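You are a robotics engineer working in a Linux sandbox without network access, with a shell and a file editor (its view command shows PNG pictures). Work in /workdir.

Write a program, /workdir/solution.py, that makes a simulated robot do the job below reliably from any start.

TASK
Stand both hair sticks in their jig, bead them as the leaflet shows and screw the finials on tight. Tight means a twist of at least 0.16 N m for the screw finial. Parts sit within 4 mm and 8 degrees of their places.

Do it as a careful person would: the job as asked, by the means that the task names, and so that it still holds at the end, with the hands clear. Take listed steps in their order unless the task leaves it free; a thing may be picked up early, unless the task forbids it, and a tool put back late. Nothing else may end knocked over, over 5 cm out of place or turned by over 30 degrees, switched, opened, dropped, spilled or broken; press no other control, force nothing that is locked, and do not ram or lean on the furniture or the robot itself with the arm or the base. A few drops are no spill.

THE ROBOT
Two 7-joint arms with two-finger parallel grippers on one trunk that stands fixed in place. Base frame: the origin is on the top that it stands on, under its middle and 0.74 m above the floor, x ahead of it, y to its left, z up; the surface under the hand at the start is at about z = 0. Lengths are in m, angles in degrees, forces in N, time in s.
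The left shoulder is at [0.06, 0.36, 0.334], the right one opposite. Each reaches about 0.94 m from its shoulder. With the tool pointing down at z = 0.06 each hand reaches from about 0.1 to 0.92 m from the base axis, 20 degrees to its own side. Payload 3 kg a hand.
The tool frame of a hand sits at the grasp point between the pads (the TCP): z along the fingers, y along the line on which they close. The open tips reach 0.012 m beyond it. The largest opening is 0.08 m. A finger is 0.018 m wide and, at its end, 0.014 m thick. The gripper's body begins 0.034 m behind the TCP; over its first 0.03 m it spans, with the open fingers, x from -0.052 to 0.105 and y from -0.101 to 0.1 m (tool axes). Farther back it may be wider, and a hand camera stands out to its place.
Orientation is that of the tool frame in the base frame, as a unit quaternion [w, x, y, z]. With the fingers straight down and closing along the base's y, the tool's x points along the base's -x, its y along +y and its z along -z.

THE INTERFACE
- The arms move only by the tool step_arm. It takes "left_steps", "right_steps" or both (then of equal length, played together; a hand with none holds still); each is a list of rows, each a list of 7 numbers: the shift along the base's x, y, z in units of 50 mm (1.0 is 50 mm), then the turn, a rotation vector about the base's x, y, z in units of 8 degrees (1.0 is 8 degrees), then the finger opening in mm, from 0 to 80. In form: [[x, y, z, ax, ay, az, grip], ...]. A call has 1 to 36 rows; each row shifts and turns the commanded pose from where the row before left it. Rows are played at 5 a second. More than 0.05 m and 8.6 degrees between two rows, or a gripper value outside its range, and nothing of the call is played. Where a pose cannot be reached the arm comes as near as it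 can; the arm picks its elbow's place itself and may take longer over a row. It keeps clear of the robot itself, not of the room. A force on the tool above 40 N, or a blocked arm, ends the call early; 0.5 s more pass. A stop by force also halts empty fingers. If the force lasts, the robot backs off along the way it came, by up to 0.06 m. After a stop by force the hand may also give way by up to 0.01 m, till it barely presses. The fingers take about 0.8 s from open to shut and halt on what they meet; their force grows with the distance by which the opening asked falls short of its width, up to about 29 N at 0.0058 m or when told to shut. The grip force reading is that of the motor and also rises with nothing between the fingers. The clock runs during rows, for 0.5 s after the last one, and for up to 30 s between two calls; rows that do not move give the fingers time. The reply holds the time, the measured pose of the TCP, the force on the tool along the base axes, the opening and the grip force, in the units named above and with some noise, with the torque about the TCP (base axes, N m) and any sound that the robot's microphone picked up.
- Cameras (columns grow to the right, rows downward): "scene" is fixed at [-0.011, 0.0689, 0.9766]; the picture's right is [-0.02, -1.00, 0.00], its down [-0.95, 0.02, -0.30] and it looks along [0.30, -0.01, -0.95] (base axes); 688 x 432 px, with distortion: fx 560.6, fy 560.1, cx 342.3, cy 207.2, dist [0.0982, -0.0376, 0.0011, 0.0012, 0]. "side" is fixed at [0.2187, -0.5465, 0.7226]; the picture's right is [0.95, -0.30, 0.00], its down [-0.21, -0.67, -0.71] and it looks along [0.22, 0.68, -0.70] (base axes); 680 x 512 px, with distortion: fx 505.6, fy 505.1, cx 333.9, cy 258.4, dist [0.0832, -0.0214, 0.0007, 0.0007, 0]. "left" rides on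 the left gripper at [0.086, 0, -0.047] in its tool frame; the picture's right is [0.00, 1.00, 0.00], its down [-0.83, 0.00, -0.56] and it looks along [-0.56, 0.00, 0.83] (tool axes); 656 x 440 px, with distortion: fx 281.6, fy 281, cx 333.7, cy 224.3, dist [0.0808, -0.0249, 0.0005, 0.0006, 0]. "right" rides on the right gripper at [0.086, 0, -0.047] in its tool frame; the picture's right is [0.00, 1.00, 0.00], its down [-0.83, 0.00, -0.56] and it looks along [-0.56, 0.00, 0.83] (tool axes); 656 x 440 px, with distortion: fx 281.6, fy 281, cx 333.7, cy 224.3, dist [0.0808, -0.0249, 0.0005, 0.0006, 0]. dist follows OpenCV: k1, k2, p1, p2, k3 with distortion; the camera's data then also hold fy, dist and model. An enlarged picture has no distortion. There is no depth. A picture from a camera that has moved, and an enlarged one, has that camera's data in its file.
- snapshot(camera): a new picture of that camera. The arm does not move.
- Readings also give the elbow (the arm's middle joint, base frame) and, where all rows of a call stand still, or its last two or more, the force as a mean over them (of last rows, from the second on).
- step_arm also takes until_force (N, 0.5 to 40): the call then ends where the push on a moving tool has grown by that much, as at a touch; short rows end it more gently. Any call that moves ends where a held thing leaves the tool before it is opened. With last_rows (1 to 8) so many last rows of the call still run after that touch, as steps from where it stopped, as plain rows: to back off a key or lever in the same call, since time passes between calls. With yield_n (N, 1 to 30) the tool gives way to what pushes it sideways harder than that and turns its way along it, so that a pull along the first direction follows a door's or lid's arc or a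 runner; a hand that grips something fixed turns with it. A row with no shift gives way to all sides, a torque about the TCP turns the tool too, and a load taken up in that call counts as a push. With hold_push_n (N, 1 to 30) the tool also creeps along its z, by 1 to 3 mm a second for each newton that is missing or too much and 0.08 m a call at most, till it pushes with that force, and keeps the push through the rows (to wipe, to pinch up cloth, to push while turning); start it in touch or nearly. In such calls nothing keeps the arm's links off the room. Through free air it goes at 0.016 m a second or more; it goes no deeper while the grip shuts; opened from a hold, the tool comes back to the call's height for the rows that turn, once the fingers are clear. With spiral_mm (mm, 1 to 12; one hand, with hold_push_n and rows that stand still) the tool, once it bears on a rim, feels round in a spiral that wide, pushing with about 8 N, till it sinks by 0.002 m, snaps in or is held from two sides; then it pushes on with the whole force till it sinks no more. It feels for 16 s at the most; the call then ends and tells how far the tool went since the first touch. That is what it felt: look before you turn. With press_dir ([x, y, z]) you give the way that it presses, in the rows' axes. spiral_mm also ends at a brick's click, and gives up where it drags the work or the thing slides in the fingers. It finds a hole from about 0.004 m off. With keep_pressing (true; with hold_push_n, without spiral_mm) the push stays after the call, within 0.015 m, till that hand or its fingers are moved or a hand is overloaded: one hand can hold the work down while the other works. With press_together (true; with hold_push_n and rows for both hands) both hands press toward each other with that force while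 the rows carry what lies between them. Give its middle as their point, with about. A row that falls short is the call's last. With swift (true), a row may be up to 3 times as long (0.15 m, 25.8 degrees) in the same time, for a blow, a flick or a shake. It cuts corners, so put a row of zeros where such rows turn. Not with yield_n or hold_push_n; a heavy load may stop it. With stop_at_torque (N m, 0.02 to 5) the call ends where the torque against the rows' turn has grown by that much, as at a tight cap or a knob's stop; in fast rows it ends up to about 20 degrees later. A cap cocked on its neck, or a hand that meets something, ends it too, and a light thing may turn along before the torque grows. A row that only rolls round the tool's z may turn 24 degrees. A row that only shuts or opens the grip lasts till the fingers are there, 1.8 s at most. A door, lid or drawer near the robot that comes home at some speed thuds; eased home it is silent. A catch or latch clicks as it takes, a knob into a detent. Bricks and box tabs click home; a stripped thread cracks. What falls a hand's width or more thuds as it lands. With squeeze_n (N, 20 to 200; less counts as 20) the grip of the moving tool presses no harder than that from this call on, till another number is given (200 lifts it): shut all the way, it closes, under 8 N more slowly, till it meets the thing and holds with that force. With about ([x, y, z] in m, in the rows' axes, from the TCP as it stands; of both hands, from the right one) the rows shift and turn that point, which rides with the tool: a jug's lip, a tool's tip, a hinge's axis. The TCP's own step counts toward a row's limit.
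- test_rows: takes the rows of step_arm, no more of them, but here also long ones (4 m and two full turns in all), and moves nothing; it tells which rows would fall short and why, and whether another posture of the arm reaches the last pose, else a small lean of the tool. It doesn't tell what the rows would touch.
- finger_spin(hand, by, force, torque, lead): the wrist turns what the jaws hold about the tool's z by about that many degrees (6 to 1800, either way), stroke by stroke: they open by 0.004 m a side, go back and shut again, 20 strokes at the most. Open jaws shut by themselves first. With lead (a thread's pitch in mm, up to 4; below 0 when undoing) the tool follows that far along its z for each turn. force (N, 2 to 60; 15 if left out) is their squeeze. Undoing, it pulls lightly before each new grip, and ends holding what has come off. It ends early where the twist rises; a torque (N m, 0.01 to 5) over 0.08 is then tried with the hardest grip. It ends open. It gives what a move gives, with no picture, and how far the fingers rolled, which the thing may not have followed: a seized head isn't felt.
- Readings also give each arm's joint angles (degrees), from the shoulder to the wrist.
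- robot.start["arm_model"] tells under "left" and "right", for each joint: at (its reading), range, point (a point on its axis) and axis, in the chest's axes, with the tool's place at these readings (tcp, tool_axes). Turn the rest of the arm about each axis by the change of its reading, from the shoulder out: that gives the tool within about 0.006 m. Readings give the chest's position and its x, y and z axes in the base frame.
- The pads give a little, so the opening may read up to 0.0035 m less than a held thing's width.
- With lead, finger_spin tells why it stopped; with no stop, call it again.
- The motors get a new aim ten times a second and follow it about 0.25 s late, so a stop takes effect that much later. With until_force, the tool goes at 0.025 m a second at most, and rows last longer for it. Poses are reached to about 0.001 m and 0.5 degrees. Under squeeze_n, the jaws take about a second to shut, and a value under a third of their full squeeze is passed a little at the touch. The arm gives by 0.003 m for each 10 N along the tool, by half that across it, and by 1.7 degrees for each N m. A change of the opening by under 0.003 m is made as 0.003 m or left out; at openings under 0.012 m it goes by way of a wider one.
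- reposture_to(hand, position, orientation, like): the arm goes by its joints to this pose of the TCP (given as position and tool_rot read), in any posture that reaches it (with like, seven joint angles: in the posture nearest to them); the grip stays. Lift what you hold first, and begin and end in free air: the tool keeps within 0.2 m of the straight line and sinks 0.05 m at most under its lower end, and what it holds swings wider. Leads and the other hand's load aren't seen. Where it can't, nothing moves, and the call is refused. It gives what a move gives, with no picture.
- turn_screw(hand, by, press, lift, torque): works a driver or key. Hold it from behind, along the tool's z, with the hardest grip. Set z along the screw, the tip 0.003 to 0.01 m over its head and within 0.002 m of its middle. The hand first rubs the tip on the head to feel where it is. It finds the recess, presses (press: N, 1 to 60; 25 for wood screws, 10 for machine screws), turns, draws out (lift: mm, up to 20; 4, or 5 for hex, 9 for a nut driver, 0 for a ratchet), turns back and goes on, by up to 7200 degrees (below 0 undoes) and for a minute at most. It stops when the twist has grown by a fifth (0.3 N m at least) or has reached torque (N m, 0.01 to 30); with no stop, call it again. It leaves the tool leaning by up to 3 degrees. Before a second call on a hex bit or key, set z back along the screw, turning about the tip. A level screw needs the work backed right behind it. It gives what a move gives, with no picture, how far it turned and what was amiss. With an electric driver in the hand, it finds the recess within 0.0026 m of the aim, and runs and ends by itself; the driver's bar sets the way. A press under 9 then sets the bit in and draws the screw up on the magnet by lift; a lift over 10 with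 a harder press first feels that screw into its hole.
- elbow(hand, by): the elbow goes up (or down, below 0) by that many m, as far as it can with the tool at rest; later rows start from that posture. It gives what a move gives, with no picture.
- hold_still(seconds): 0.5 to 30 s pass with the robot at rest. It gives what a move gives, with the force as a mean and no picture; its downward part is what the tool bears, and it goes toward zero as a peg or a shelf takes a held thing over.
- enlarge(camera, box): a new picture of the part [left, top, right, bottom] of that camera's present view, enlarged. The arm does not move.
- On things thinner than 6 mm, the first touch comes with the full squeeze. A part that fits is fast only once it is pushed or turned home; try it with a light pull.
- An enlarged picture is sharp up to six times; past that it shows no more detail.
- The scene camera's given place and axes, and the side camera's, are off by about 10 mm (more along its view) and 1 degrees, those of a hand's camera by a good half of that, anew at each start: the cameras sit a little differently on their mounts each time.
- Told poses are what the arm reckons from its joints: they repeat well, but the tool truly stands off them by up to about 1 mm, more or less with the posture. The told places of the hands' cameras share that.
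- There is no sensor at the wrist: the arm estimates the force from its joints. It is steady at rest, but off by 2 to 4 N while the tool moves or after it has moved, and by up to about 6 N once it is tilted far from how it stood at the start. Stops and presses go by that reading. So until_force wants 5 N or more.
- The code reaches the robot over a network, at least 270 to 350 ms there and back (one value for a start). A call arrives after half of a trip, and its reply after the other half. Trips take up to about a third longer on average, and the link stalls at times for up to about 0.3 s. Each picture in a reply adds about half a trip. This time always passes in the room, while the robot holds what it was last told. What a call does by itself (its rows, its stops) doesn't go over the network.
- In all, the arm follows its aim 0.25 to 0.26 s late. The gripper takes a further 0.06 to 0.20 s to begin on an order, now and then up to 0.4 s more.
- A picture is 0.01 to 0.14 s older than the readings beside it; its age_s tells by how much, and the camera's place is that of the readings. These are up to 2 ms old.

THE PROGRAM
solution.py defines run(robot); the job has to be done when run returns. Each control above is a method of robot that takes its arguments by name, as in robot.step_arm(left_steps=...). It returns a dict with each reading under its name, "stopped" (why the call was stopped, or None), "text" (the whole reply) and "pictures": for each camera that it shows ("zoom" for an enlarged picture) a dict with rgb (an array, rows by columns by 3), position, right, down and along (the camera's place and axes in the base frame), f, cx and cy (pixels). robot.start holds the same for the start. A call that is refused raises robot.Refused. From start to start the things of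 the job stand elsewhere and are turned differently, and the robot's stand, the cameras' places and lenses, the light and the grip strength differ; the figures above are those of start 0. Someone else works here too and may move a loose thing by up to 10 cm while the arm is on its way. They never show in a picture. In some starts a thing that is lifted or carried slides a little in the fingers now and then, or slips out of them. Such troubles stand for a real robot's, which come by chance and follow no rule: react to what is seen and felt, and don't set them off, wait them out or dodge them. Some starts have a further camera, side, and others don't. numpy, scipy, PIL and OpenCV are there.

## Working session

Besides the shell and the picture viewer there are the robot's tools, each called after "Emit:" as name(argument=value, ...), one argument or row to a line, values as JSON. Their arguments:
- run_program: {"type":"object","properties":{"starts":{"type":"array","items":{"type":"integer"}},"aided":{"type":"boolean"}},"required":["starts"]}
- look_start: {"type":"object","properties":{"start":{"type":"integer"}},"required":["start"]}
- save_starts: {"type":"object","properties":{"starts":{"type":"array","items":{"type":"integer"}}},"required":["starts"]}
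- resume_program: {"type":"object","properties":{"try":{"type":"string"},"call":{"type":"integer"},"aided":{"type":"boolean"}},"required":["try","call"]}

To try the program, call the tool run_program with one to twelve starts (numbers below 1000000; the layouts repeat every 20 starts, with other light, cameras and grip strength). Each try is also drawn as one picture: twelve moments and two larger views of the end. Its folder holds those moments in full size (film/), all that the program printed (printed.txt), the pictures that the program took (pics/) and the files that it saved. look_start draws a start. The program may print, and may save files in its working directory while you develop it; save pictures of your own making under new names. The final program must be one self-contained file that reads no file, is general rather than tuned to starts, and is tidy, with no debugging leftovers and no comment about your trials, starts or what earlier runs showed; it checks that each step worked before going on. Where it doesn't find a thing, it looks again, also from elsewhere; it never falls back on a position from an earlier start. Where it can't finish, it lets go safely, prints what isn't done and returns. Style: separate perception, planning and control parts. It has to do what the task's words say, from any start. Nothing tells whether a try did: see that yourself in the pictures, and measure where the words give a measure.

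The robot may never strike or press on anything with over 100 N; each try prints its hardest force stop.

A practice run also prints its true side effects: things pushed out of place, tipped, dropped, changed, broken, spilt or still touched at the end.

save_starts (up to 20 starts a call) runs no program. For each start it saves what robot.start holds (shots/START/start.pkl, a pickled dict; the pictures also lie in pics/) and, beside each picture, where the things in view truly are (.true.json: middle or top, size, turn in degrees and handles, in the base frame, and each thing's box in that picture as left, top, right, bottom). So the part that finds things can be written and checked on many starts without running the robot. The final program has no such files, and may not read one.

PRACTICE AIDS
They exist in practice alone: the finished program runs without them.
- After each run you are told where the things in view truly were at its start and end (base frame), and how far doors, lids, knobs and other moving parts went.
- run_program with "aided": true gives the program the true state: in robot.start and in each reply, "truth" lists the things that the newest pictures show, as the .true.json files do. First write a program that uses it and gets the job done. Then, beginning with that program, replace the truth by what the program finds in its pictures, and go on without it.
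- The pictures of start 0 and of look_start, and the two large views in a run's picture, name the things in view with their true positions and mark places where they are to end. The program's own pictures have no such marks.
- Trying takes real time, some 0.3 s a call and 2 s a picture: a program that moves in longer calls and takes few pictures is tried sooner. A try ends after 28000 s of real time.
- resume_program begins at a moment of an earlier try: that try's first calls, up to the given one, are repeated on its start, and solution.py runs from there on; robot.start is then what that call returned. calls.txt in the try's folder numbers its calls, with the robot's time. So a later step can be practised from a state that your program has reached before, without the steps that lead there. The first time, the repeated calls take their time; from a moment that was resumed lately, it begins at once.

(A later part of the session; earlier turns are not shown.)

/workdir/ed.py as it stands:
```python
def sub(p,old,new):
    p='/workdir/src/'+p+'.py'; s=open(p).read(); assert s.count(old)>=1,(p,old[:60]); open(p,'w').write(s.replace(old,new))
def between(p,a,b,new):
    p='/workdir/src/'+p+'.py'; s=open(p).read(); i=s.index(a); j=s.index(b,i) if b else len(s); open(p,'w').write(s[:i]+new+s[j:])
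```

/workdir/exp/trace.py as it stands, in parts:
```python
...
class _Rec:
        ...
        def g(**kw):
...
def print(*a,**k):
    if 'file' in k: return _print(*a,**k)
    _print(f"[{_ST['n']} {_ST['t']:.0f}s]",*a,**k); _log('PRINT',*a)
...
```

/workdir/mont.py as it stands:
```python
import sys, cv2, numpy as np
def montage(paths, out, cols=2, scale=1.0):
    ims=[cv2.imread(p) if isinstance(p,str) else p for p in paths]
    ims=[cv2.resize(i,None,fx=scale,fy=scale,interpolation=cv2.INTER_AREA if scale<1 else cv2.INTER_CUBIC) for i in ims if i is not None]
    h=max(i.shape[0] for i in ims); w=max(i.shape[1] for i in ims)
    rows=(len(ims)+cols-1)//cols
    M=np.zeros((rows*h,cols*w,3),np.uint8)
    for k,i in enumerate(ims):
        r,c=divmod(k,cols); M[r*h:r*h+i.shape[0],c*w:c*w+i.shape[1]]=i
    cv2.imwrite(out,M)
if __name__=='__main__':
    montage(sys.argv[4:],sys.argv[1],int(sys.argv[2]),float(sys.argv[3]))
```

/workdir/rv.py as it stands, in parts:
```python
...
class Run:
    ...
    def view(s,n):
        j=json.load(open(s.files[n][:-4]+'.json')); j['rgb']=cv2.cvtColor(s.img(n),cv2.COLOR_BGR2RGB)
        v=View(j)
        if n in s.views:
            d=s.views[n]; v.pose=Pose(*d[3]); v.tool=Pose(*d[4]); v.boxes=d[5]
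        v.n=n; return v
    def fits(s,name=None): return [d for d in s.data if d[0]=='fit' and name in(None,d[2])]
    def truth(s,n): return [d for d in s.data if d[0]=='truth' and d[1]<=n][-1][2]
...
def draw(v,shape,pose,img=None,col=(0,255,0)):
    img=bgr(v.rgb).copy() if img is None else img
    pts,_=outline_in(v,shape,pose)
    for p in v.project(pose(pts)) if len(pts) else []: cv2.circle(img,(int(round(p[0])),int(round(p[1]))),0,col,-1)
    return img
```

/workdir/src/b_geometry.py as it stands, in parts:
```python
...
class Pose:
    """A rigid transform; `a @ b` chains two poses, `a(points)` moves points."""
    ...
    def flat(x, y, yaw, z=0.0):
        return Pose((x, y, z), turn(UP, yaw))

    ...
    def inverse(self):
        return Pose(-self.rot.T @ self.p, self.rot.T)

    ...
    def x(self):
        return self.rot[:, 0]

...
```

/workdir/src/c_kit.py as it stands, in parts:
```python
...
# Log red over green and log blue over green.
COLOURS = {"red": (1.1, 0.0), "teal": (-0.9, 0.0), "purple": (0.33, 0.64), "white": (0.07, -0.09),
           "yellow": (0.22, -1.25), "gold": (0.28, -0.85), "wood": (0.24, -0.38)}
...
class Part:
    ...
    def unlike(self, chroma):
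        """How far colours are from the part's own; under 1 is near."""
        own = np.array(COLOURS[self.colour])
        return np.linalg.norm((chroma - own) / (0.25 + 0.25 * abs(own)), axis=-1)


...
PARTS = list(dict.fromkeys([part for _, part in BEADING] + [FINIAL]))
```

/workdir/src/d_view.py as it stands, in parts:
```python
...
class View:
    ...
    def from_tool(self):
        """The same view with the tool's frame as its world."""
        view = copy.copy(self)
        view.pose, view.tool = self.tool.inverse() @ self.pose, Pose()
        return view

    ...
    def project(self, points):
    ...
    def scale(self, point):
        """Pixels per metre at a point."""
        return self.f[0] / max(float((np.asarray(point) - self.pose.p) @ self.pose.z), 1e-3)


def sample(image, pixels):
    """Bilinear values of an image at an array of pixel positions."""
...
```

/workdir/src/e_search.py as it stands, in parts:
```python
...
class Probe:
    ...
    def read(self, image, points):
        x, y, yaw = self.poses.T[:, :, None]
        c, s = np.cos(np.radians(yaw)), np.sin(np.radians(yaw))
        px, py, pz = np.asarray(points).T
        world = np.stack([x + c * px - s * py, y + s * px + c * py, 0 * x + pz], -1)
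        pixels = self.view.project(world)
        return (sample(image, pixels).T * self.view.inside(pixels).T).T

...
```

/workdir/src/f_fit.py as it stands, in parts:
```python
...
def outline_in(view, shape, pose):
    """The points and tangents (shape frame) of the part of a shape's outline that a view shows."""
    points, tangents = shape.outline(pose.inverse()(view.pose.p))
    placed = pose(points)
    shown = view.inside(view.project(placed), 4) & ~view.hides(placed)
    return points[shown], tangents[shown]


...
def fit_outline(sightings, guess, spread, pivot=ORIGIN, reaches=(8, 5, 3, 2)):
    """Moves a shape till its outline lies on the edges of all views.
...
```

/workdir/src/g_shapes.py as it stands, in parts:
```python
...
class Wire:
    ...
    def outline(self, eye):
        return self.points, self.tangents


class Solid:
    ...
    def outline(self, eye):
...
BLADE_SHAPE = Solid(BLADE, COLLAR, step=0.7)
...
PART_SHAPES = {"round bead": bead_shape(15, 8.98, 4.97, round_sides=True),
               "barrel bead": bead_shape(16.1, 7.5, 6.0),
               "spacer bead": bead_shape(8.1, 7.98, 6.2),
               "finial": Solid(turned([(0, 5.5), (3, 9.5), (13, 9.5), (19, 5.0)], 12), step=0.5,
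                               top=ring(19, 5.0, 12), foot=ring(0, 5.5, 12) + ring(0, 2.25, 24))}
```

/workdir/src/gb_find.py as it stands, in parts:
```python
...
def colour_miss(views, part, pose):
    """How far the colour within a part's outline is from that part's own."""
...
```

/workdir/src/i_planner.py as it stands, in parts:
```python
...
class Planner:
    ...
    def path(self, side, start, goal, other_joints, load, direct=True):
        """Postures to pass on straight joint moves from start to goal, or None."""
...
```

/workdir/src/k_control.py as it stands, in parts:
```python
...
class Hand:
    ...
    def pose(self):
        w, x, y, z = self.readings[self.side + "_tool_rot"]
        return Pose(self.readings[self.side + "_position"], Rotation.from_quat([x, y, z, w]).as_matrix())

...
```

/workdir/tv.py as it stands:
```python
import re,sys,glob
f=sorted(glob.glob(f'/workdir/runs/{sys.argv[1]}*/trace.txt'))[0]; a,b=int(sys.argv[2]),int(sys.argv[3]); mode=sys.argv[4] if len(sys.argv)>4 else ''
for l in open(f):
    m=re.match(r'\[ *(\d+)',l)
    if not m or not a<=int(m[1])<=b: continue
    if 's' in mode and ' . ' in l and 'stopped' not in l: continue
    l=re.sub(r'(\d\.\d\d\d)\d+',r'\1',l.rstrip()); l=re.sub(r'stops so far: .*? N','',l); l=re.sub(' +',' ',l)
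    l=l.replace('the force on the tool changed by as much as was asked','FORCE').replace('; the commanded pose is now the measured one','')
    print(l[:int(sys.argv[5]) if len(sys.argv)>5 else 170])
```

View /workdir/tmp/m.png

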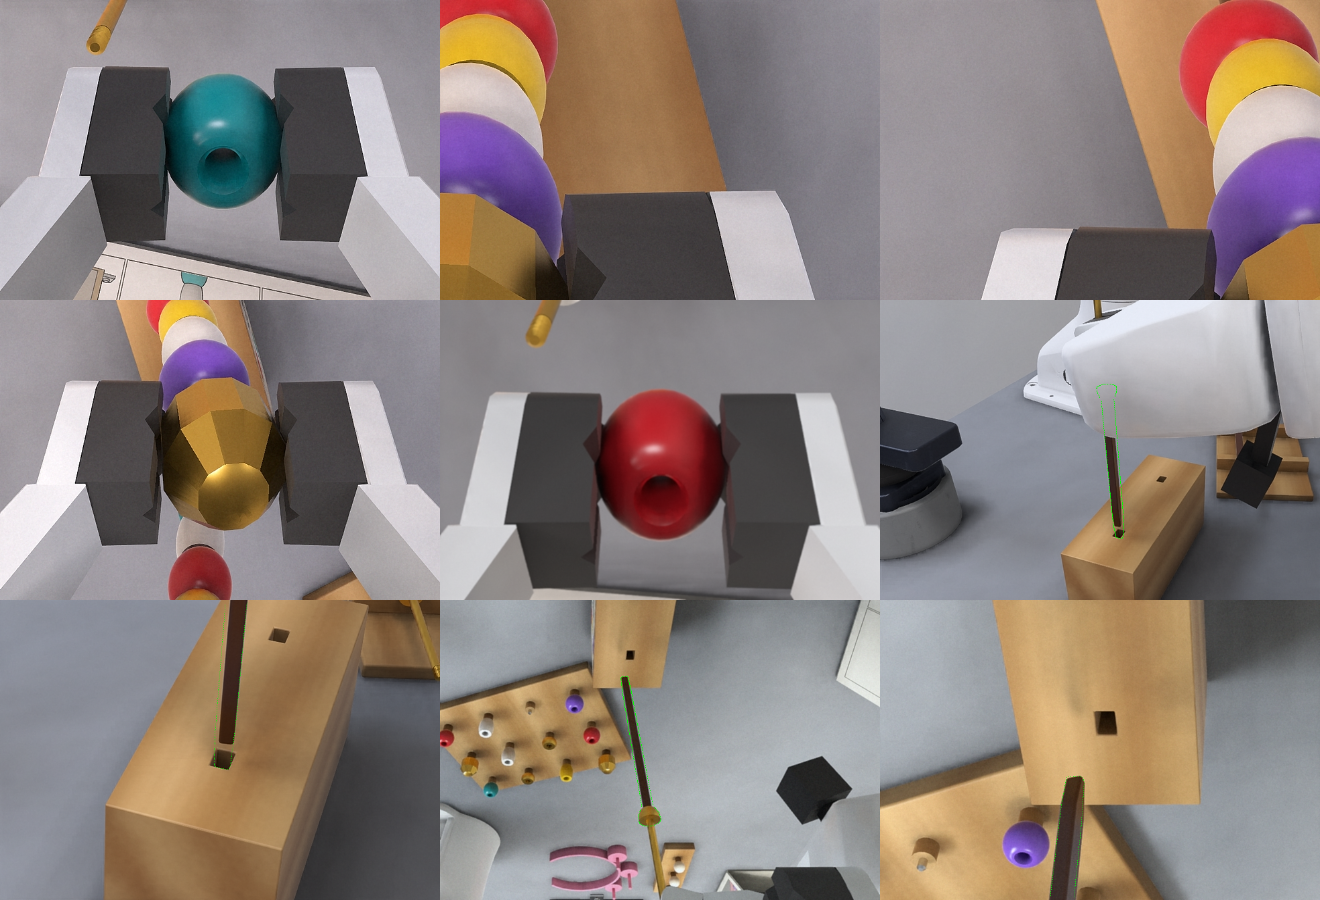

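```bash
cd /workdir && sed -n 1,200p src/d_view.py | sed -n 60,115p; cat src/ga_eye.py | sed -n 1,40p; python3 - <<'E'
exec(open('rv.py').read())
r=Run('026_start66')
d=[d for d in r.fits('find_held_part') if d[1]==210][0]
v=r.view(210).from_tool(); part=Part('teal','round bead'); g=Pose(*d[5][0])
print(g.p,g.z,len(outline_in(v,PART_SHAPES[part.kind],g)[0]),len(PART_SHAPES[part.kind].outline(g.inverse()(v.pose.p))[0]),colour_miss([v],part,g))
print(v.boxes)
E
```

```text
        return np.clip(np.linalg.norm(self.logs - cv2.GaussianBlur(self.logs, (0, 0), 8), axis=-1) / 0.5, 0, 1)

    def slopes(self, blur):
        """The products xx, xy and yy of the colours' slopes, at a blur given in pixels."""
        blur = round(max(blur, 1.0), 1)
        if blur not in self.blurred:
            soft = cv2.GaussianBlur(self.smooth, (0, 0), blur)
            dx, dy = (cv2.Sobel(soft, -1, *order) * (blur / 3.2) for order in ((1, 0), (0, 1)))
            self.blurred[blur] = np.float32(np.stack([(dx * dx).sum(-1), (dx * dy).sum(-1), (dy * dy).sum(-1)], -1))
        return self.blurred[blur]

    def hides(self, points):
        """Which points lie behind the hand."""
        eye, local = self.tool.inverse()(self.pose.p), self.tool.inverse()(points)
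        cuts = (self.boxes - eye) / (local - eye + 1e-12)[:, None, None]
        enter, leave = cuts.min(2).max(-1), cuts.max(2).min(-1)
        return ((enter < leave) & (enter < 1) & (leave > 0)).any(-1)

    def project(self, points):
        local = self.pose.inverse()(points)
        depth = np.maximum(local[..., 2], 1e-4)
        x, y = local[..., 0] / depth, local[..., 1] / depth
        k1, k2, p1, p2, k3 = self.dist
        r2 = np.minimum(x * x + y * y, 2.5)
        radial = 1 + r2 * (k1 + r2 * (k2 + r2 * k3))
        bent = np.stack([x * radial + 2 * p1 * x * y + p2 * (r2 + 2 * x * x),
                         y * radial + p1 * (r2 + 2 * y * y) + 2 * p2 * x * y], -1)
        return bent * self.f + self.centre

    def rays(self, pixels):
        pixels = np.asarray(pixels, float)
        plain = ((pixels - self.centre) / self.f).reshape(-1, 1, 2)
        plain = cv2.undistortPoints(plain, np.eye(3), self.dist).reshape(pixels.shape)
        return unit(np.concatenate([plain, np.ones(plain.shape[:-1] + (1,))], -1) @ self.pose.rot.T)

    def at_height(self, pixels, z):
        rays = self.rays(pixels)
        return self.pose.p + rays * ((z - self.pose.p[2]) / rays[..., 2:])

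    def inside(self, pixels, margin=0):
        return ((pixels[..., 0] >= margin) & (pixels[..., 0] <= self.width - 1 - margin)
                & (pixels[..., 1] >= margin) & (pixels[..., 1] <= self.height - 1 - margin))

    def scale(self, point):
        """Pixels per metre at a point."""
        return self.f[0] / max(float((np.asarray(point) - self.pose.p) @ self.pose.z), 1e-3)


def sample(image, pixels):
    """Bilinear values of an image at an array of pixel positions."""
    flat = np.asarray(pixels, np.float32).reshape(-1, 2)
    pad = -len(flat) % 1024
    grid = np.concatenate([flat, np.zeros((pad, 2), np.float32)]).reshape(-1, 1024, 2)
    values = cv2.remap(image, grid, None, cv2.INTER_LINEAR, borderMode=cv2.BORDER_REPLICATE)
    values = values.reshape((-1,) + image.shape[2:])[:len(flat)]
    return values.reshape(pixels.shape[:-1] + image.shape[2:])


# ======================================================================================
# Perception: a hand's camera
# ======================================================================================

TOLD_MOUNT = Pose((0.0858, 0, -0.0474), turn(EY, -34.22) @ turn(UP, 90))


class Eye:
    """Takes a hand camera's pictures and places them by where the camera truly sits on the hand."""

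    def __init__(self, robot, hand):
        self.robot, self.hand = robot, hand
        self.lens = View(robot.start["pictures"][hand.side])
        self.offset = self.lens.pose.p - (hand.pose @ TOLD_MOUNT).p
        self.mount = TOLD_MOUNT
        self.calibrated = False

    def placed(self, picture):
        view = View(picture)
        view.tool = view.pose.shifted(-self.offset) @ TOLD_MOUNT.inverse()
        view.pose = view.tool @ self.mount
        view.boxes = hand_boxes(self.hand.opening)
        return view

    def look(self):
        return self.placed(self.robot.snapshot(camera=self.hand.side)["pictures"][self.hand.side])

    def zoom(self, points, margin=0.0):
        """An enlarged picture that holds the given points and a margin round them."""
        self.lens.pose = self.hand.pose @ self.mount
        corners = np.array(list(itertools.product((-margin, margin), repeat=3)))
        pixels = self.lens.project((np.atleast_2d(points)[:, None] + corners).reshape(-1, 3))
        size = np.array([self.lens.width, self.lens.height], float)
        pixels = np.clip(pixels, 0, size)
        half = size * np.clip((np.ptp(pixels, axis=0) / size).max(), 1 / 6, 1) / 2
        middle = np.clip((pixels.min(0) + pixels.max(0)) / 2, half, size - half)
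        box = [int(round(v)) for v in (*(middle - half), *(middle + half))]
        return self.placed(self.robot.enlarge(camera=self.hand.side, box=box)["pictures"]["zoom"])
[-0.0056 -0.0005  0.0107] [ 0.4712  0.0013 -0.882 ] 155 177 0.9848967204723473
[[[-0.009  -0.0085 -0.007 ]
  [ 0.009  -0.023   0.0115]]

 [[-0.009   0.0085 -0.007 ]
  [ 0.009   0.023   0.0115]]

 [[-0.0105 -0.015  -0.04  ]
  [ 0.0105 -0.035  -0.006 ]]

 [[-0.0105  0.015  -0.04  ]
  [ 0.0105  0.035  -0.006 ]]

 [[-0.031  -0.1    -0.09  ]
  [ 0.031   0.1    -0.038 ]]]
```

```bash
cd /workdir && sed -n 22,58p src/d_view.py; cat > tmp/col.py <<'E'
exec(open('rv.py').read())
import collections
def chroma_of(views,part,pose):
    middle, seen = pose(part.middle), []
    for view in views:
        rim = pose(outline_in(view, PART_SHAPES[part.kind], pose)[0])
        rim = rim[np.linalg.norm(view.project(rim) - view.project(middle), axis=1) > 0.35 * part.width * view.scale(middle)]
        if len(rim): seen += [sample(view.chroma, view.project(middle + share * (rim - middle))) for share in (0.6, 0.8)]
    return np.median(np.concatenate(seen),0) if seen else None
P={str(p):p for p in PARTS}; C=collections.defaultdict(list)
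for dname in sorted(glob.glob('runs/026_*')+glob.glob('runs/020_*')):
    r=Run(os.path.basename(dname))
    for d in r.fits():
        if d[2] in('find_held_part','find_seated_part','find_part_again') and (d[7]>0.5 or d[7]==0):
            part=P[d[4][0]]; vs=[r.view(n) for n in d[3]]
            if d[2]=='find_held_part': vs=[v.from_tool() for v in vs]
            c=chroma_of(vs,part,Pose(*d[6]))
            if c is not None: C[str(part)].append((c,d[2],dname[5:],d[1]))
pickle.dump(dict(C),open('tmp/col.pkl','wb'))
for k,v in C.items():
    a=np.array([x[0] for x in v]); m=P[k].unlike(a)
    print(k,len(a),'r/g',np.round(np.percentile(a[:,0],[0,5,50,95,100]),2),'b/g',np.round(np.percentile(a[:,1],[0,5,50,95,100]),2),'miss',np.round(np.sort(m)[-5:],2))
E
python3 - < tmp/col.py
```

```text
        self.smooth = cv2.GaussianBlur(self.rgb.astype(np.float32), (0, 0), 0.8)
        self.blurred = {}

    def from_tool(self):
        """The same view with the tool's frame as its world."""
        view = copy.copy(self)
        view.pose, view.tool = self.tool.inverse() @ self.pose, Pose()
        return view

    @cached_property
    def logs(self):
        """Log colours, balanced on the grey of the table."""
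        logs = np.log(self.smooth + 8)
        tint = (logs - logs[..., 1:2])[::4, ::4].reshape(-1, 3)
        grey = tint[abs(tint).max(1) < 0.18]
        return logs - (np.median(grey, 0) if len(grey) > 0.05 * len(tint) else 0)

    @cached_property
    def light(self):
        return np.ascontiguousarray(self.logs[..., 1])

    @cached_property
    def chroma(self):
        """Log red over green and log blue over green."""
        return np.ascontiguousarray(self.logs[..., ::2] - self.logs[..., 1:2])

    @cached_property
    def warm(self):
        red, blue = self.chroma.transpose(2, 0, 1)
        return np.clip((red - blue - 0.18) / 0.2, 0, 1)

    @cached_property
    def unlike_wood(self):
        return np.clip(np.linalg.norm(self.chroma - np.float32(COLOURS["wood"]), axis=-1) / 0.5, 0, 1)

    @cached_property
    def thin(self):
red round bead 98 r/g [0.01 0.19 1.17 1.32 1.48] b/g [-0.41 -0.35  0.03  0.1   0.14] miss [2.19 2.2  2.2  2.34 2.35]
gold spacer bead 83 r/g [0.   0.23 0.26 0.29 0.34] b/g [-0.95 -0.92 -0.86 -0.74 -0.  ] miss [0.28 0.4  0.4  0.55 2.03]
yellow barrel bead 52 r/g [0.   0.01 0.21 0.28 0.29] b/g [-1.61 -1.44 -1.14 -0.01 -0.01] miss [2.32 2.32 2.32 2.32 2.32]
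teal round bead 50 r/g [-1.51 -1.33 -0.93  0.12  0.22] b/g [-0.47 -0.26 -0.    0.04  0.05] miss [1.89 1.9  2.95 3.   3.  ]
white barrel bead 79 r/g [-0.07 -0.04  0.03  0.05  0.06] b/g [-0.11 -0.09 -0.05  0.04  0.06] miss [0.63 0.63 0.74 0.74 0.77]
purple round bead 39 r/g [0.31 0.31 0.35 0.38 0.38] b/g [0.62 0.66 0.73 0.79 0.81] miss [0.34 0.36 0.36 0.38 0.4 ]
gold finial 136 r/g [0.   0.23 0.25 0.27 0.31] b/g [-0.94 -0.9  -0.85 -0.8   0.  ] miss [0.2  0.22 0.22 0.24 2.03]
```

```bash
cd /workdir && python3 - <<'E'
exec(open('ed.py').read())
sub('c_kit','''        """How far colours are from the part's own; under 1 is near."""
        own = np.array(COLOURS[self.colour])
''','''        """How far colours are from the part's own; under 1 is near. A strong colour may show stronger."""
        own = np.array(COLOURS[self.colour])
        if self.colour not in ("white", "gold"):
            own = own * np.clip(chroma @ own / (own @ own), 1, 1.7)[..., None]
''')
sub('c_kit','"white": (0.07, -0.09)','"white": (0.04, -0.06)')
exec(open('dev.py').read())
C=pickle.load(open('tmp/col.pkl','rb')); P={str(p):p for p in PARTS}
import collections
for k,v in C.items():
    bad=[(x[2][4:],x[3],x[1][5:9]) for x in v if P[k].unlike(x[0])>0.6]
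    print(k,collections.Counter(b[0] for b in bad),bad[:3])
E
grep -c . runs/026_start61/calls.txt; grep "sup 0.00" runs/026*/trace.txt | cut -c1-150
```

```text
red round bead Counter({'start52': 6, 'start72': 6, 'start46': 1}) [('start46', 138, 'seat'), ('start52', 126, 'seat'), ('start52', 136, 'seat')]
gold spacer bead Counter({'start62': 1}) [('start62', 141, 'seat')]
yellow barrel bead Counter({'start41': 6, 'start46': 6}) [('start41', 170, 'seat'), ('start41', 192, 'seat'), ('start41', 214, 'seat')]
teal round bead Counter({'start66': 5}) [('start66', 226, 'seat'), ('start66', 275, 'seat'), ('start66', 324, 'seat')]
white barrel bead Counter({'start44': 1, 'start76': 1}) [('start44', 196, 'part'), ('start76', 331, 'part')]
purple round bead Counter() []
gold finial Counter({'start66': 1}) [('start66', 550, 'seat')]
660
runs/026_start62/trace.txt:[141  230.6] find_seated_part gold spacer bead [139, 141] sup 0.00 p (287.9 24.6 124.9) z [-0. -0.  1.] yaw -0.0 0.1s
runs/026_start66/trace.txt:[210  359.0] find_held_part teal round bead [210] sup 0.00 p (-5.3 0.0 10.9) z [ 0.471 -0.    -0.882] yaw -180.0 0.2s
runs/026_start66/trace.txt:[226  388.9] find_seated_part teal round bead [224, 226] sup 0.00 p (289.8 523.7 133.0) z [-0. -0.  1.] yaw -0.0 0.1s
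runs/026_start66/trace.txt:[259  444.4] find_held_part teal round bead [259] sup 0.00 p (-6.4 0.0 13.2) z [ 0.464  0.    -0.886] yaw -180.0 0.3s
runs/026_start66/trace.txt:[275  474.7] find_seated_part teal round bead [273, 275] sup 0.00 p (288.7 513.2 133.3) z [-0.  0.  1.] yaw 0.0 0.1s
runs/026_start66/trace.txt:[308  531.3] find_held_part teal round bead [308] sup 0.00 p (-6.4 -0.0 13.1) z [ 0.468  0.    -0.884] yaw -180.0 0.1s
runs/026_start66/trace.txt:[324  561.2] find_seated_part teal round bead [322, 324] sup 0.00 p (289.9 523.4 132.9) z [-0.  0.  1.] yaw 0.0 0.1s
runs/026_start66/trace.txt:[348  608.8] find_part_again teal round bead [348] sup 0.00 p (379.2 673.4 0.2) z [0.013 0.03  0.999] yaw -0.0 0.0s
runs/026_start66/trace.txt:[356  625.6] find_seated_part teal round bead [354, 356] sup 0.00 p (289.8 523.5 133.0) z [ 0. -0.  1.] yaw 0.0 0.1s
runs/026_start66/trace.txt:[550 1020.3] find_seated_part gold finial [548, 550] sup 0.00 p (279.4 439.9 185.8) z [ 0. -0.  1.] yaw -4.1 0.9s
runs/026_start72/trace.txt:[295  528.5] find_seated_part red round bead [293, 295] sup 0.00 p (285.3 520.6 165.8) z [-0.  0.  1.] yaw 0.0 0.1s
runs/026_start72/trace.txt:[312  572.0] find_seated_part red round bead [310, 312] sup 0.00 p (288.4 522.3 166.6) z [-0. -0.  1.] yaw 0.0 0.1s
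runs/026_start72/trace.txt:[329  617.3] find_seated_part red round bead [327, 329] sup 0.00 p (285.3 520.3 165.8) z [0. 0. 1.] yaw 0.0 0.1s
runs/026_start72/trace.txt:[346  671.1] find_seated_part red round bead [344, 346] sup 0.00 p (287.9 521.4 166.4) z [ 0. -0.  1.] yaw -0.0 0.1s
runs/026_start72/trace.txt:[379  786.9] find_seated_part red round bead [377, 379] sup 0.00 p (288.4 521.9 166.5) z [0. 0. 1.] yaw -0.0 0.1s
runs/026_start72/trace.txt:[398  815.1] find_stray_part red round bead [398] sup 0.00 p (314.8 8.5 13.7) z [-0.648  0.724 -0.237] yaw -101.7 0.9s
runs/026_start72/trace.txt:[452  900.3] find_stray_part red round bead [452] sup 0.00 p (317.5 -85.8 10.3) z [-0.931  0.356 -0.075] yaw -94.5 0.9s
runs/026_start72/trace.txt:[495  976.3] find_seated_part red round bead [493, 495] sup 0.00 p (284.9 520.9 165.8) z [ 0. -0.  1.] yaw 0.0 0.1s
runs/026_start72/trace.txt:[528 1027.8] find_held_part red round bead [528] sup 0.00 p (-6.3 -0.0 12.9) z [ 0.458  0.    -0.889] yaw 180.0 0.2s
```

```bash
cd /workdir && for s in 61 64 66 72 76 62 65 70 77 73; do echo -n "$s: "; grep find_hanging runs/026_start$s/trace.txt | sed -E 's/.*sup ([0-9.]+).*z \[(.*)\] yaw (\S+).*/\1 (\2) /' | tr -s ' ' | tr '\n' ' '; echo; done; python3 tv.py 026_start73 28 60 s 170 | grep -v "to_look\|search" | head -30;  python3 - <<'E'
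exec(open('rv.py').read())
r=Run('026_start73'); d=[d for d in r.fits('find_hanging_stick') if d[1]==60][0]
ims=[draw(r.view(n),BLADE_SHAPE,Pose(*d[6])) for n in d[3]]
montage(ims,'tmp/m.png',2,1.0)
E
```

```text
61: 0.88 (0.005 0.002 1. )  0.94 (-0.002 -0.004 1. )  
64: 0.88 (-0. 0.012 1. )  0.87 (0.013 0.004 1. )  
66: 0.88 (-0.037 -0.007 0.999)  0.79 (-0.034 -0.009 0.999)  
72: 0.84 (0.007 0.004 1. )  0.73 (0.003 0.004 1. )  
76: 0.47 (-0.011 0.022 1. )  0.44 (-0.003 -0.001 1. )  0.82 (-0.003 0.006 1. )  0.84 ( 0.003 -0.004 1. )  0.90 ( 0.016 -0.001 1. )  
62: 0.83 (-0.011 -0.008 1. )  0.95 ( 0.031 -0.003 1. )  
65: 0.90 (0.01 0.002 1. )  0.71 (0.005 0.009 1. )  
70: 0.83 (0.006 0.002 1. )  0.76 (-0.001 -0.007 1. )  
77: 0.81 (0.003 0.011 1. )  0.80 (-0.005 0.014 1. )  
73: 0.45 (0.043 0.006 0.999)  0.79 (-0.008 0.004 1. )  0.98 (-0.006 -0.007 1. )  
[ 31 37.6] find_jig [29, 31] sup 0.96 p (285.4 80.6 66.0) z [ 0. -0. 1.] yaw 89.9 0.3s
[ 31 37.6] ===== stand the right stick
[ 39 46.5] find_lying_stick [35, 38] sup 0.78 p (224.1 383.2 25.5) z [-0.04 -0.999 -0.006] yaw -2.3 1.6s
[ 39 46.5] find_lying_stick [36, 39] sup 0.85 p (274.2 381.3 26.9) z [-0.041 -0.999 -0.008] yaw -2.4 1.6s
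[ 39 46.5] to_take_for_standing way right cost 1.23 n 2 p (217.5 216.5 121.3) z [ 0.01 0.26 -0.96] j [ 29. 32. 42. 125. -44. 21. -164.]; (224.1 383.2 25.5) yaw -2.3; Stic
[ 44 62.1] find_stick_again [44] sup 0.65 p (223.7 382.7 23.4) z [-0.042 -0.999 -0.004] yaw -2.4 0.1s
[ 49 71.6] to_stand right way right cost 0.51 n 4 p (292.5 40.3 258.1) z [-0.97 0. -0.26] j [ 26. 26. 16. 109. 39. 107. -146.] 0.0s
[ 52 77.2] to_watch left way left cost 2.69 n 2 p (240.3 180.5 310.8) z [-0. -0.15 -0.99] j [ 2. -74. 33. 168. 41. 82. -82.] 2.2s
[ 60 87.4] find_hanging_stick [56, 59, 57, 60] sup 0.45 p (278.3 39.8 91.4) z [0.043 0.006 0.999] yaw -90.1 0.5s
[ 60 87.4] find_slot [56, 59, 57, 60] sup 0.95 p (284.9 40.6 66.2) z [ 0. -0. 1.] yaw 89.9 0.1s
[ 60 87.4] PRINT Trouble at 'stand the right stick': cannot make out the stick over its slot
```

View /workdir/tmp/m.png

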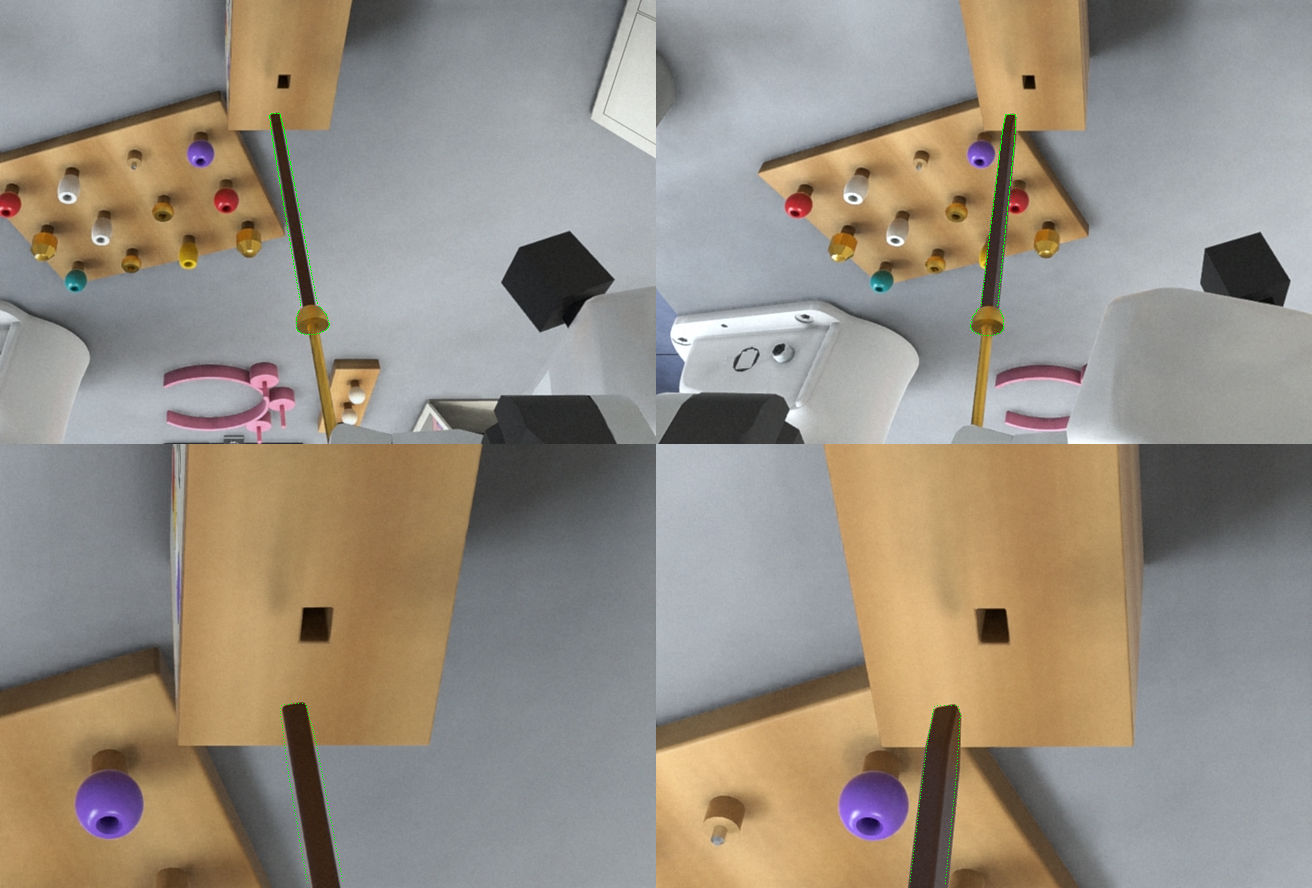

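```bash
cd /workdir && cat > tmp/hs.py <<'E'
exec(open('rv.py').read())
for dname in sorted(glob.glob('runs/026_*')+glob.glob('runs/020_*')):
    r=Run(os.path.basename(dname))
    for d in r.fits('find_hanging_stick'):
        vs=[r.view(n) for n in d[3]]; guess=Pose(*d[5][0]); P=Pose(*d[6])
        S=[(v,BLADE_SHAPE) for v in vs]
        fits=[fit_outline(S,P@Pose.flat(0,0,y),(2,2,2,1,1,4),reaches=(6,4,3,2)) for y in (0,-14,14,-30,30)]
        T=[t for t in r.truth(d[1]) if t['name']=='hair stick' and t['centre'][2]>0.11]
        best=max(fits,key=lambda f:f.support)
        print(dname[9:],d[1],'was %.2f %.0f'%(d[7],P.yaw),'|',' '.join('%.2f/%.0f'%(f.support,f.pose.yaw) for f in fits),'| true',[round(t['yaw']) for t in T],'shift',np.round((best.pose.p-P.p)*1000,1))
E
python3 - < tmp/hs.py
```

```text
start41 62 was 0.89 -90 | 0.92/-85 0.87/-89 0.92/-84 0.70/-111 0.92/-84 | true [-81] shift [0.3 0.3 0.2]
start41 93 was 0.78 -90 | 0.93/-97 0.92/-96 0.94/-97 0.92/-96 0.93/-97 | true [-90] shift [-0.2 -0.1 -0.1]
start42 59 was 0.79 -90 | 0.94/-82 0.93/-82 0.95/-83 0.94/-84 0.95/-83 | true [-90] shift [-0.5  0.6 -0.4]
start42 91 was 0.50 -90 | 0.92/-75 0.74/-76 0.90/-75 0.75/-76 0.74/-82 | true [-80] shift [ 0.1 -0.7  0.6]
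start44 60 was 0.88 -90 | 0.90/-93 0.83/-98 0.90/-93 0.67/-110 0.91/-93 | true [-90] shift [0.1 0.3 0. ]
start44 92 was 0.82 -90 | 0.96/-84 0.98/-86 0.97/-84 0.93/-83 0.97/-85 | true [-90] shift [-0.2  0.3 -0.2]
start46 62 was 0.90 -90 | 0.91/-90 0.66/-109 0.68/-67 0.66/-109 0.68/-67 | true [-90] shift [ 0. -0.  0.]
start46 98 was 0.78 -90 | 0.76/-92 0.75/-92 0.70/-88 0.76/-93 0.71/-82 | true [-90] shift [ 0.1  0.2 -0.1]
start52 65 was 0.82 -90 | 0.97/-84 0.98/-85 0.97/-85 0.98/-85 0.97/-84 | true [-90] shift [-0.3  0.4 -0.2]
start52 99 was 0.57 -90 | 0.54/-84 0.54/-112 0.54/-83 0.54/-112 0.58/-85 | true [-90] shift [-0.5 -0.3  0.2]
start52 105 was 0.78 -90 | 0.78/-90 0.63/-100 0.67/-87 0.61/-108 0.78/-90 | true [-90] shift [-0.   0.2 -0.1]
start56 60 was 0.87 -90 | 0.93/-85 0.68/-114 0.93/-84 0.69/-114 0.93/-84 | true [-79] shift [-0.1 -0.   0.1]
start56 100 was 0.78 -90 | 0.78/-92 0.80/-99 0.78/-89 0.79/-100 0.75/-52 | true [-90] shift [-0.2 -0.1  0.1]
start61 61 was 0.88 -90 | 0.95/-83 0.65/-113 0.95/-83 0.68/-114 0.94/-83 | true [-80] shift [-0.1 -0.1  0. ]
start61 92 was 0.94 -90 | 0.94/-90 0.72/-99 0.71/-69 0.72/-99 0.71/-69 | true [-90] shift [ 0. -0.  0.]
start62 59 was 0.83 -90 | 0.91/-82 0.95/-84 0.95/-83 0.92/-84 0.96/-84 | true [-90] shift [-0.3  0.3 -0.2]
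start62 90 was 0.95 -90 | 0.88/-88 0.88/-88 0.87/-82 0.89/-88 0.88/-82 | true [-92] shift [-0.1  0.1 -0.1]
start64 61 was 0.88 -90 | 0.89/-93 0.82/-98 0.90/-93 0.66/-111 0.90/-93 | true [-90] shift [0.1 0.3 0.2]
start64 94 was 0.87 -90 | 0.94/-96 0.92/-98 0.92/-95 0.91/-98 0.85/-94 | true [-90] shift [-0.2 -0.2 -0.1]
start65 82 was 0.90 -90 | 0.88/-89 0.79/-91 0.73/-81 0.72/-98 0.74/-69 | true [-90] shift [0. 0. 0.]
start65 136 was 0.71 -90 | 0.72/-95 0.81/-95 0.72/-95 0.81/-98 0.72/-95 | true [-90] shift [-0.4 -0.6 -0.9]
start66 71 was 0.88 -90 | 0.91/-91 0.74/-102 0.71/-66 0.66/-107 0.71/-66 | true [-90] shift [ 0. -0.  0.]
start66 106 was 0.79 -90 | 0.88/-92 0.91/-92 0.69/-78 0.91/-93 0.70/-70 | true [-91] shift [ 0.1 -0.1  0.1]
start70 60 was 0.83 -90 | 0.95/-96 0.95/-96 0.95/-96 0.95/-96 0.94/-96 | true [-90] shift [-0.2 -0.1 -0.1]
start70 93 was 0.76 -90 | 0.75/-89 0.75/-100 0.76/-82 0.74/-101 0.73/-61 | true [-90] shift [ 0.3  0.2 -0.4]
start72 62 was 0.84 -90 | 0.83/-90 0.61/-94 0.54/-70 0.50/-111 0.54/-69 | true [-90] shift [-0. -0.  0.]
start72 98 was 0.73 -90 | 0.73/-90 0.62/-107 0.67/-81 0.62/-107 0.76/-88 | true [-90] shift [-0.1  0.1 -0.1]
start73 60 was 0.45 -90 | 0.95/-79 0.63/-119 0.93/-81 0.63/-120 0.93/-81 | true [-78] shift [ 0.1 -0.4 -0.4]
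start73 111 was 0.79 -90 | 0.76/-93 0.75/-101 0.79/-91 0.75/-101 0.73/-59 | true [-90] shift [ 0.  0. -0.]
start73 213 was 0.98 90 | 0.98/85 0.98/87 0.98/88 0.75/56 0.76/116 | true [-88] shift [-0.1  0.1 -0.1]
start76 61 was 0.47 -90 | 0.87/-78 0.87/-77 0.87/-77 0.87/-77 0.87/-78 | true [-80] shift [ 1.  -1.5  1.3]
start76 69 was 0.44 -90 | 0.75/-78 0.74/-76 0.75/-76 0.74/-76 0.74/-77 | true [-79] shift [ 0.9 -2.2  2. ]
start76 117 was 0.82 -90 | 0.88/-84 0.88/-84 0.88/-83 0.65/-119 0.88/-83 | true [-90] shift [-0.2  0.2  0. ]
start76 125 was 0.84 -90 | 0.87/-84 0.88/-84 0.87/-84 0.65/-118 0.87/-83 | true [-90] shift [-0.2  0.2  0.1]
start76 209 was 0.90 -90 | 0.86/-86 0.88/-86 0.86/-85 0.90/-86 0.85/-85 | true [-90] shift [-0.   0.1 -0.1]
start77 60 was 0.81 -90 | 0.90/-99 0.97/-95 0.90/-99 0.73/-138 0.80/-95 | true [-90] shift [-0.3 -0.4 -0.3]
start77 93 was 0.80 -90 | 0.97/-96 0.96/-96 0.96/-97 0.95/-97 0.93/-96 | true [-90] shift [-0.4 -0.3 -0.2]
```

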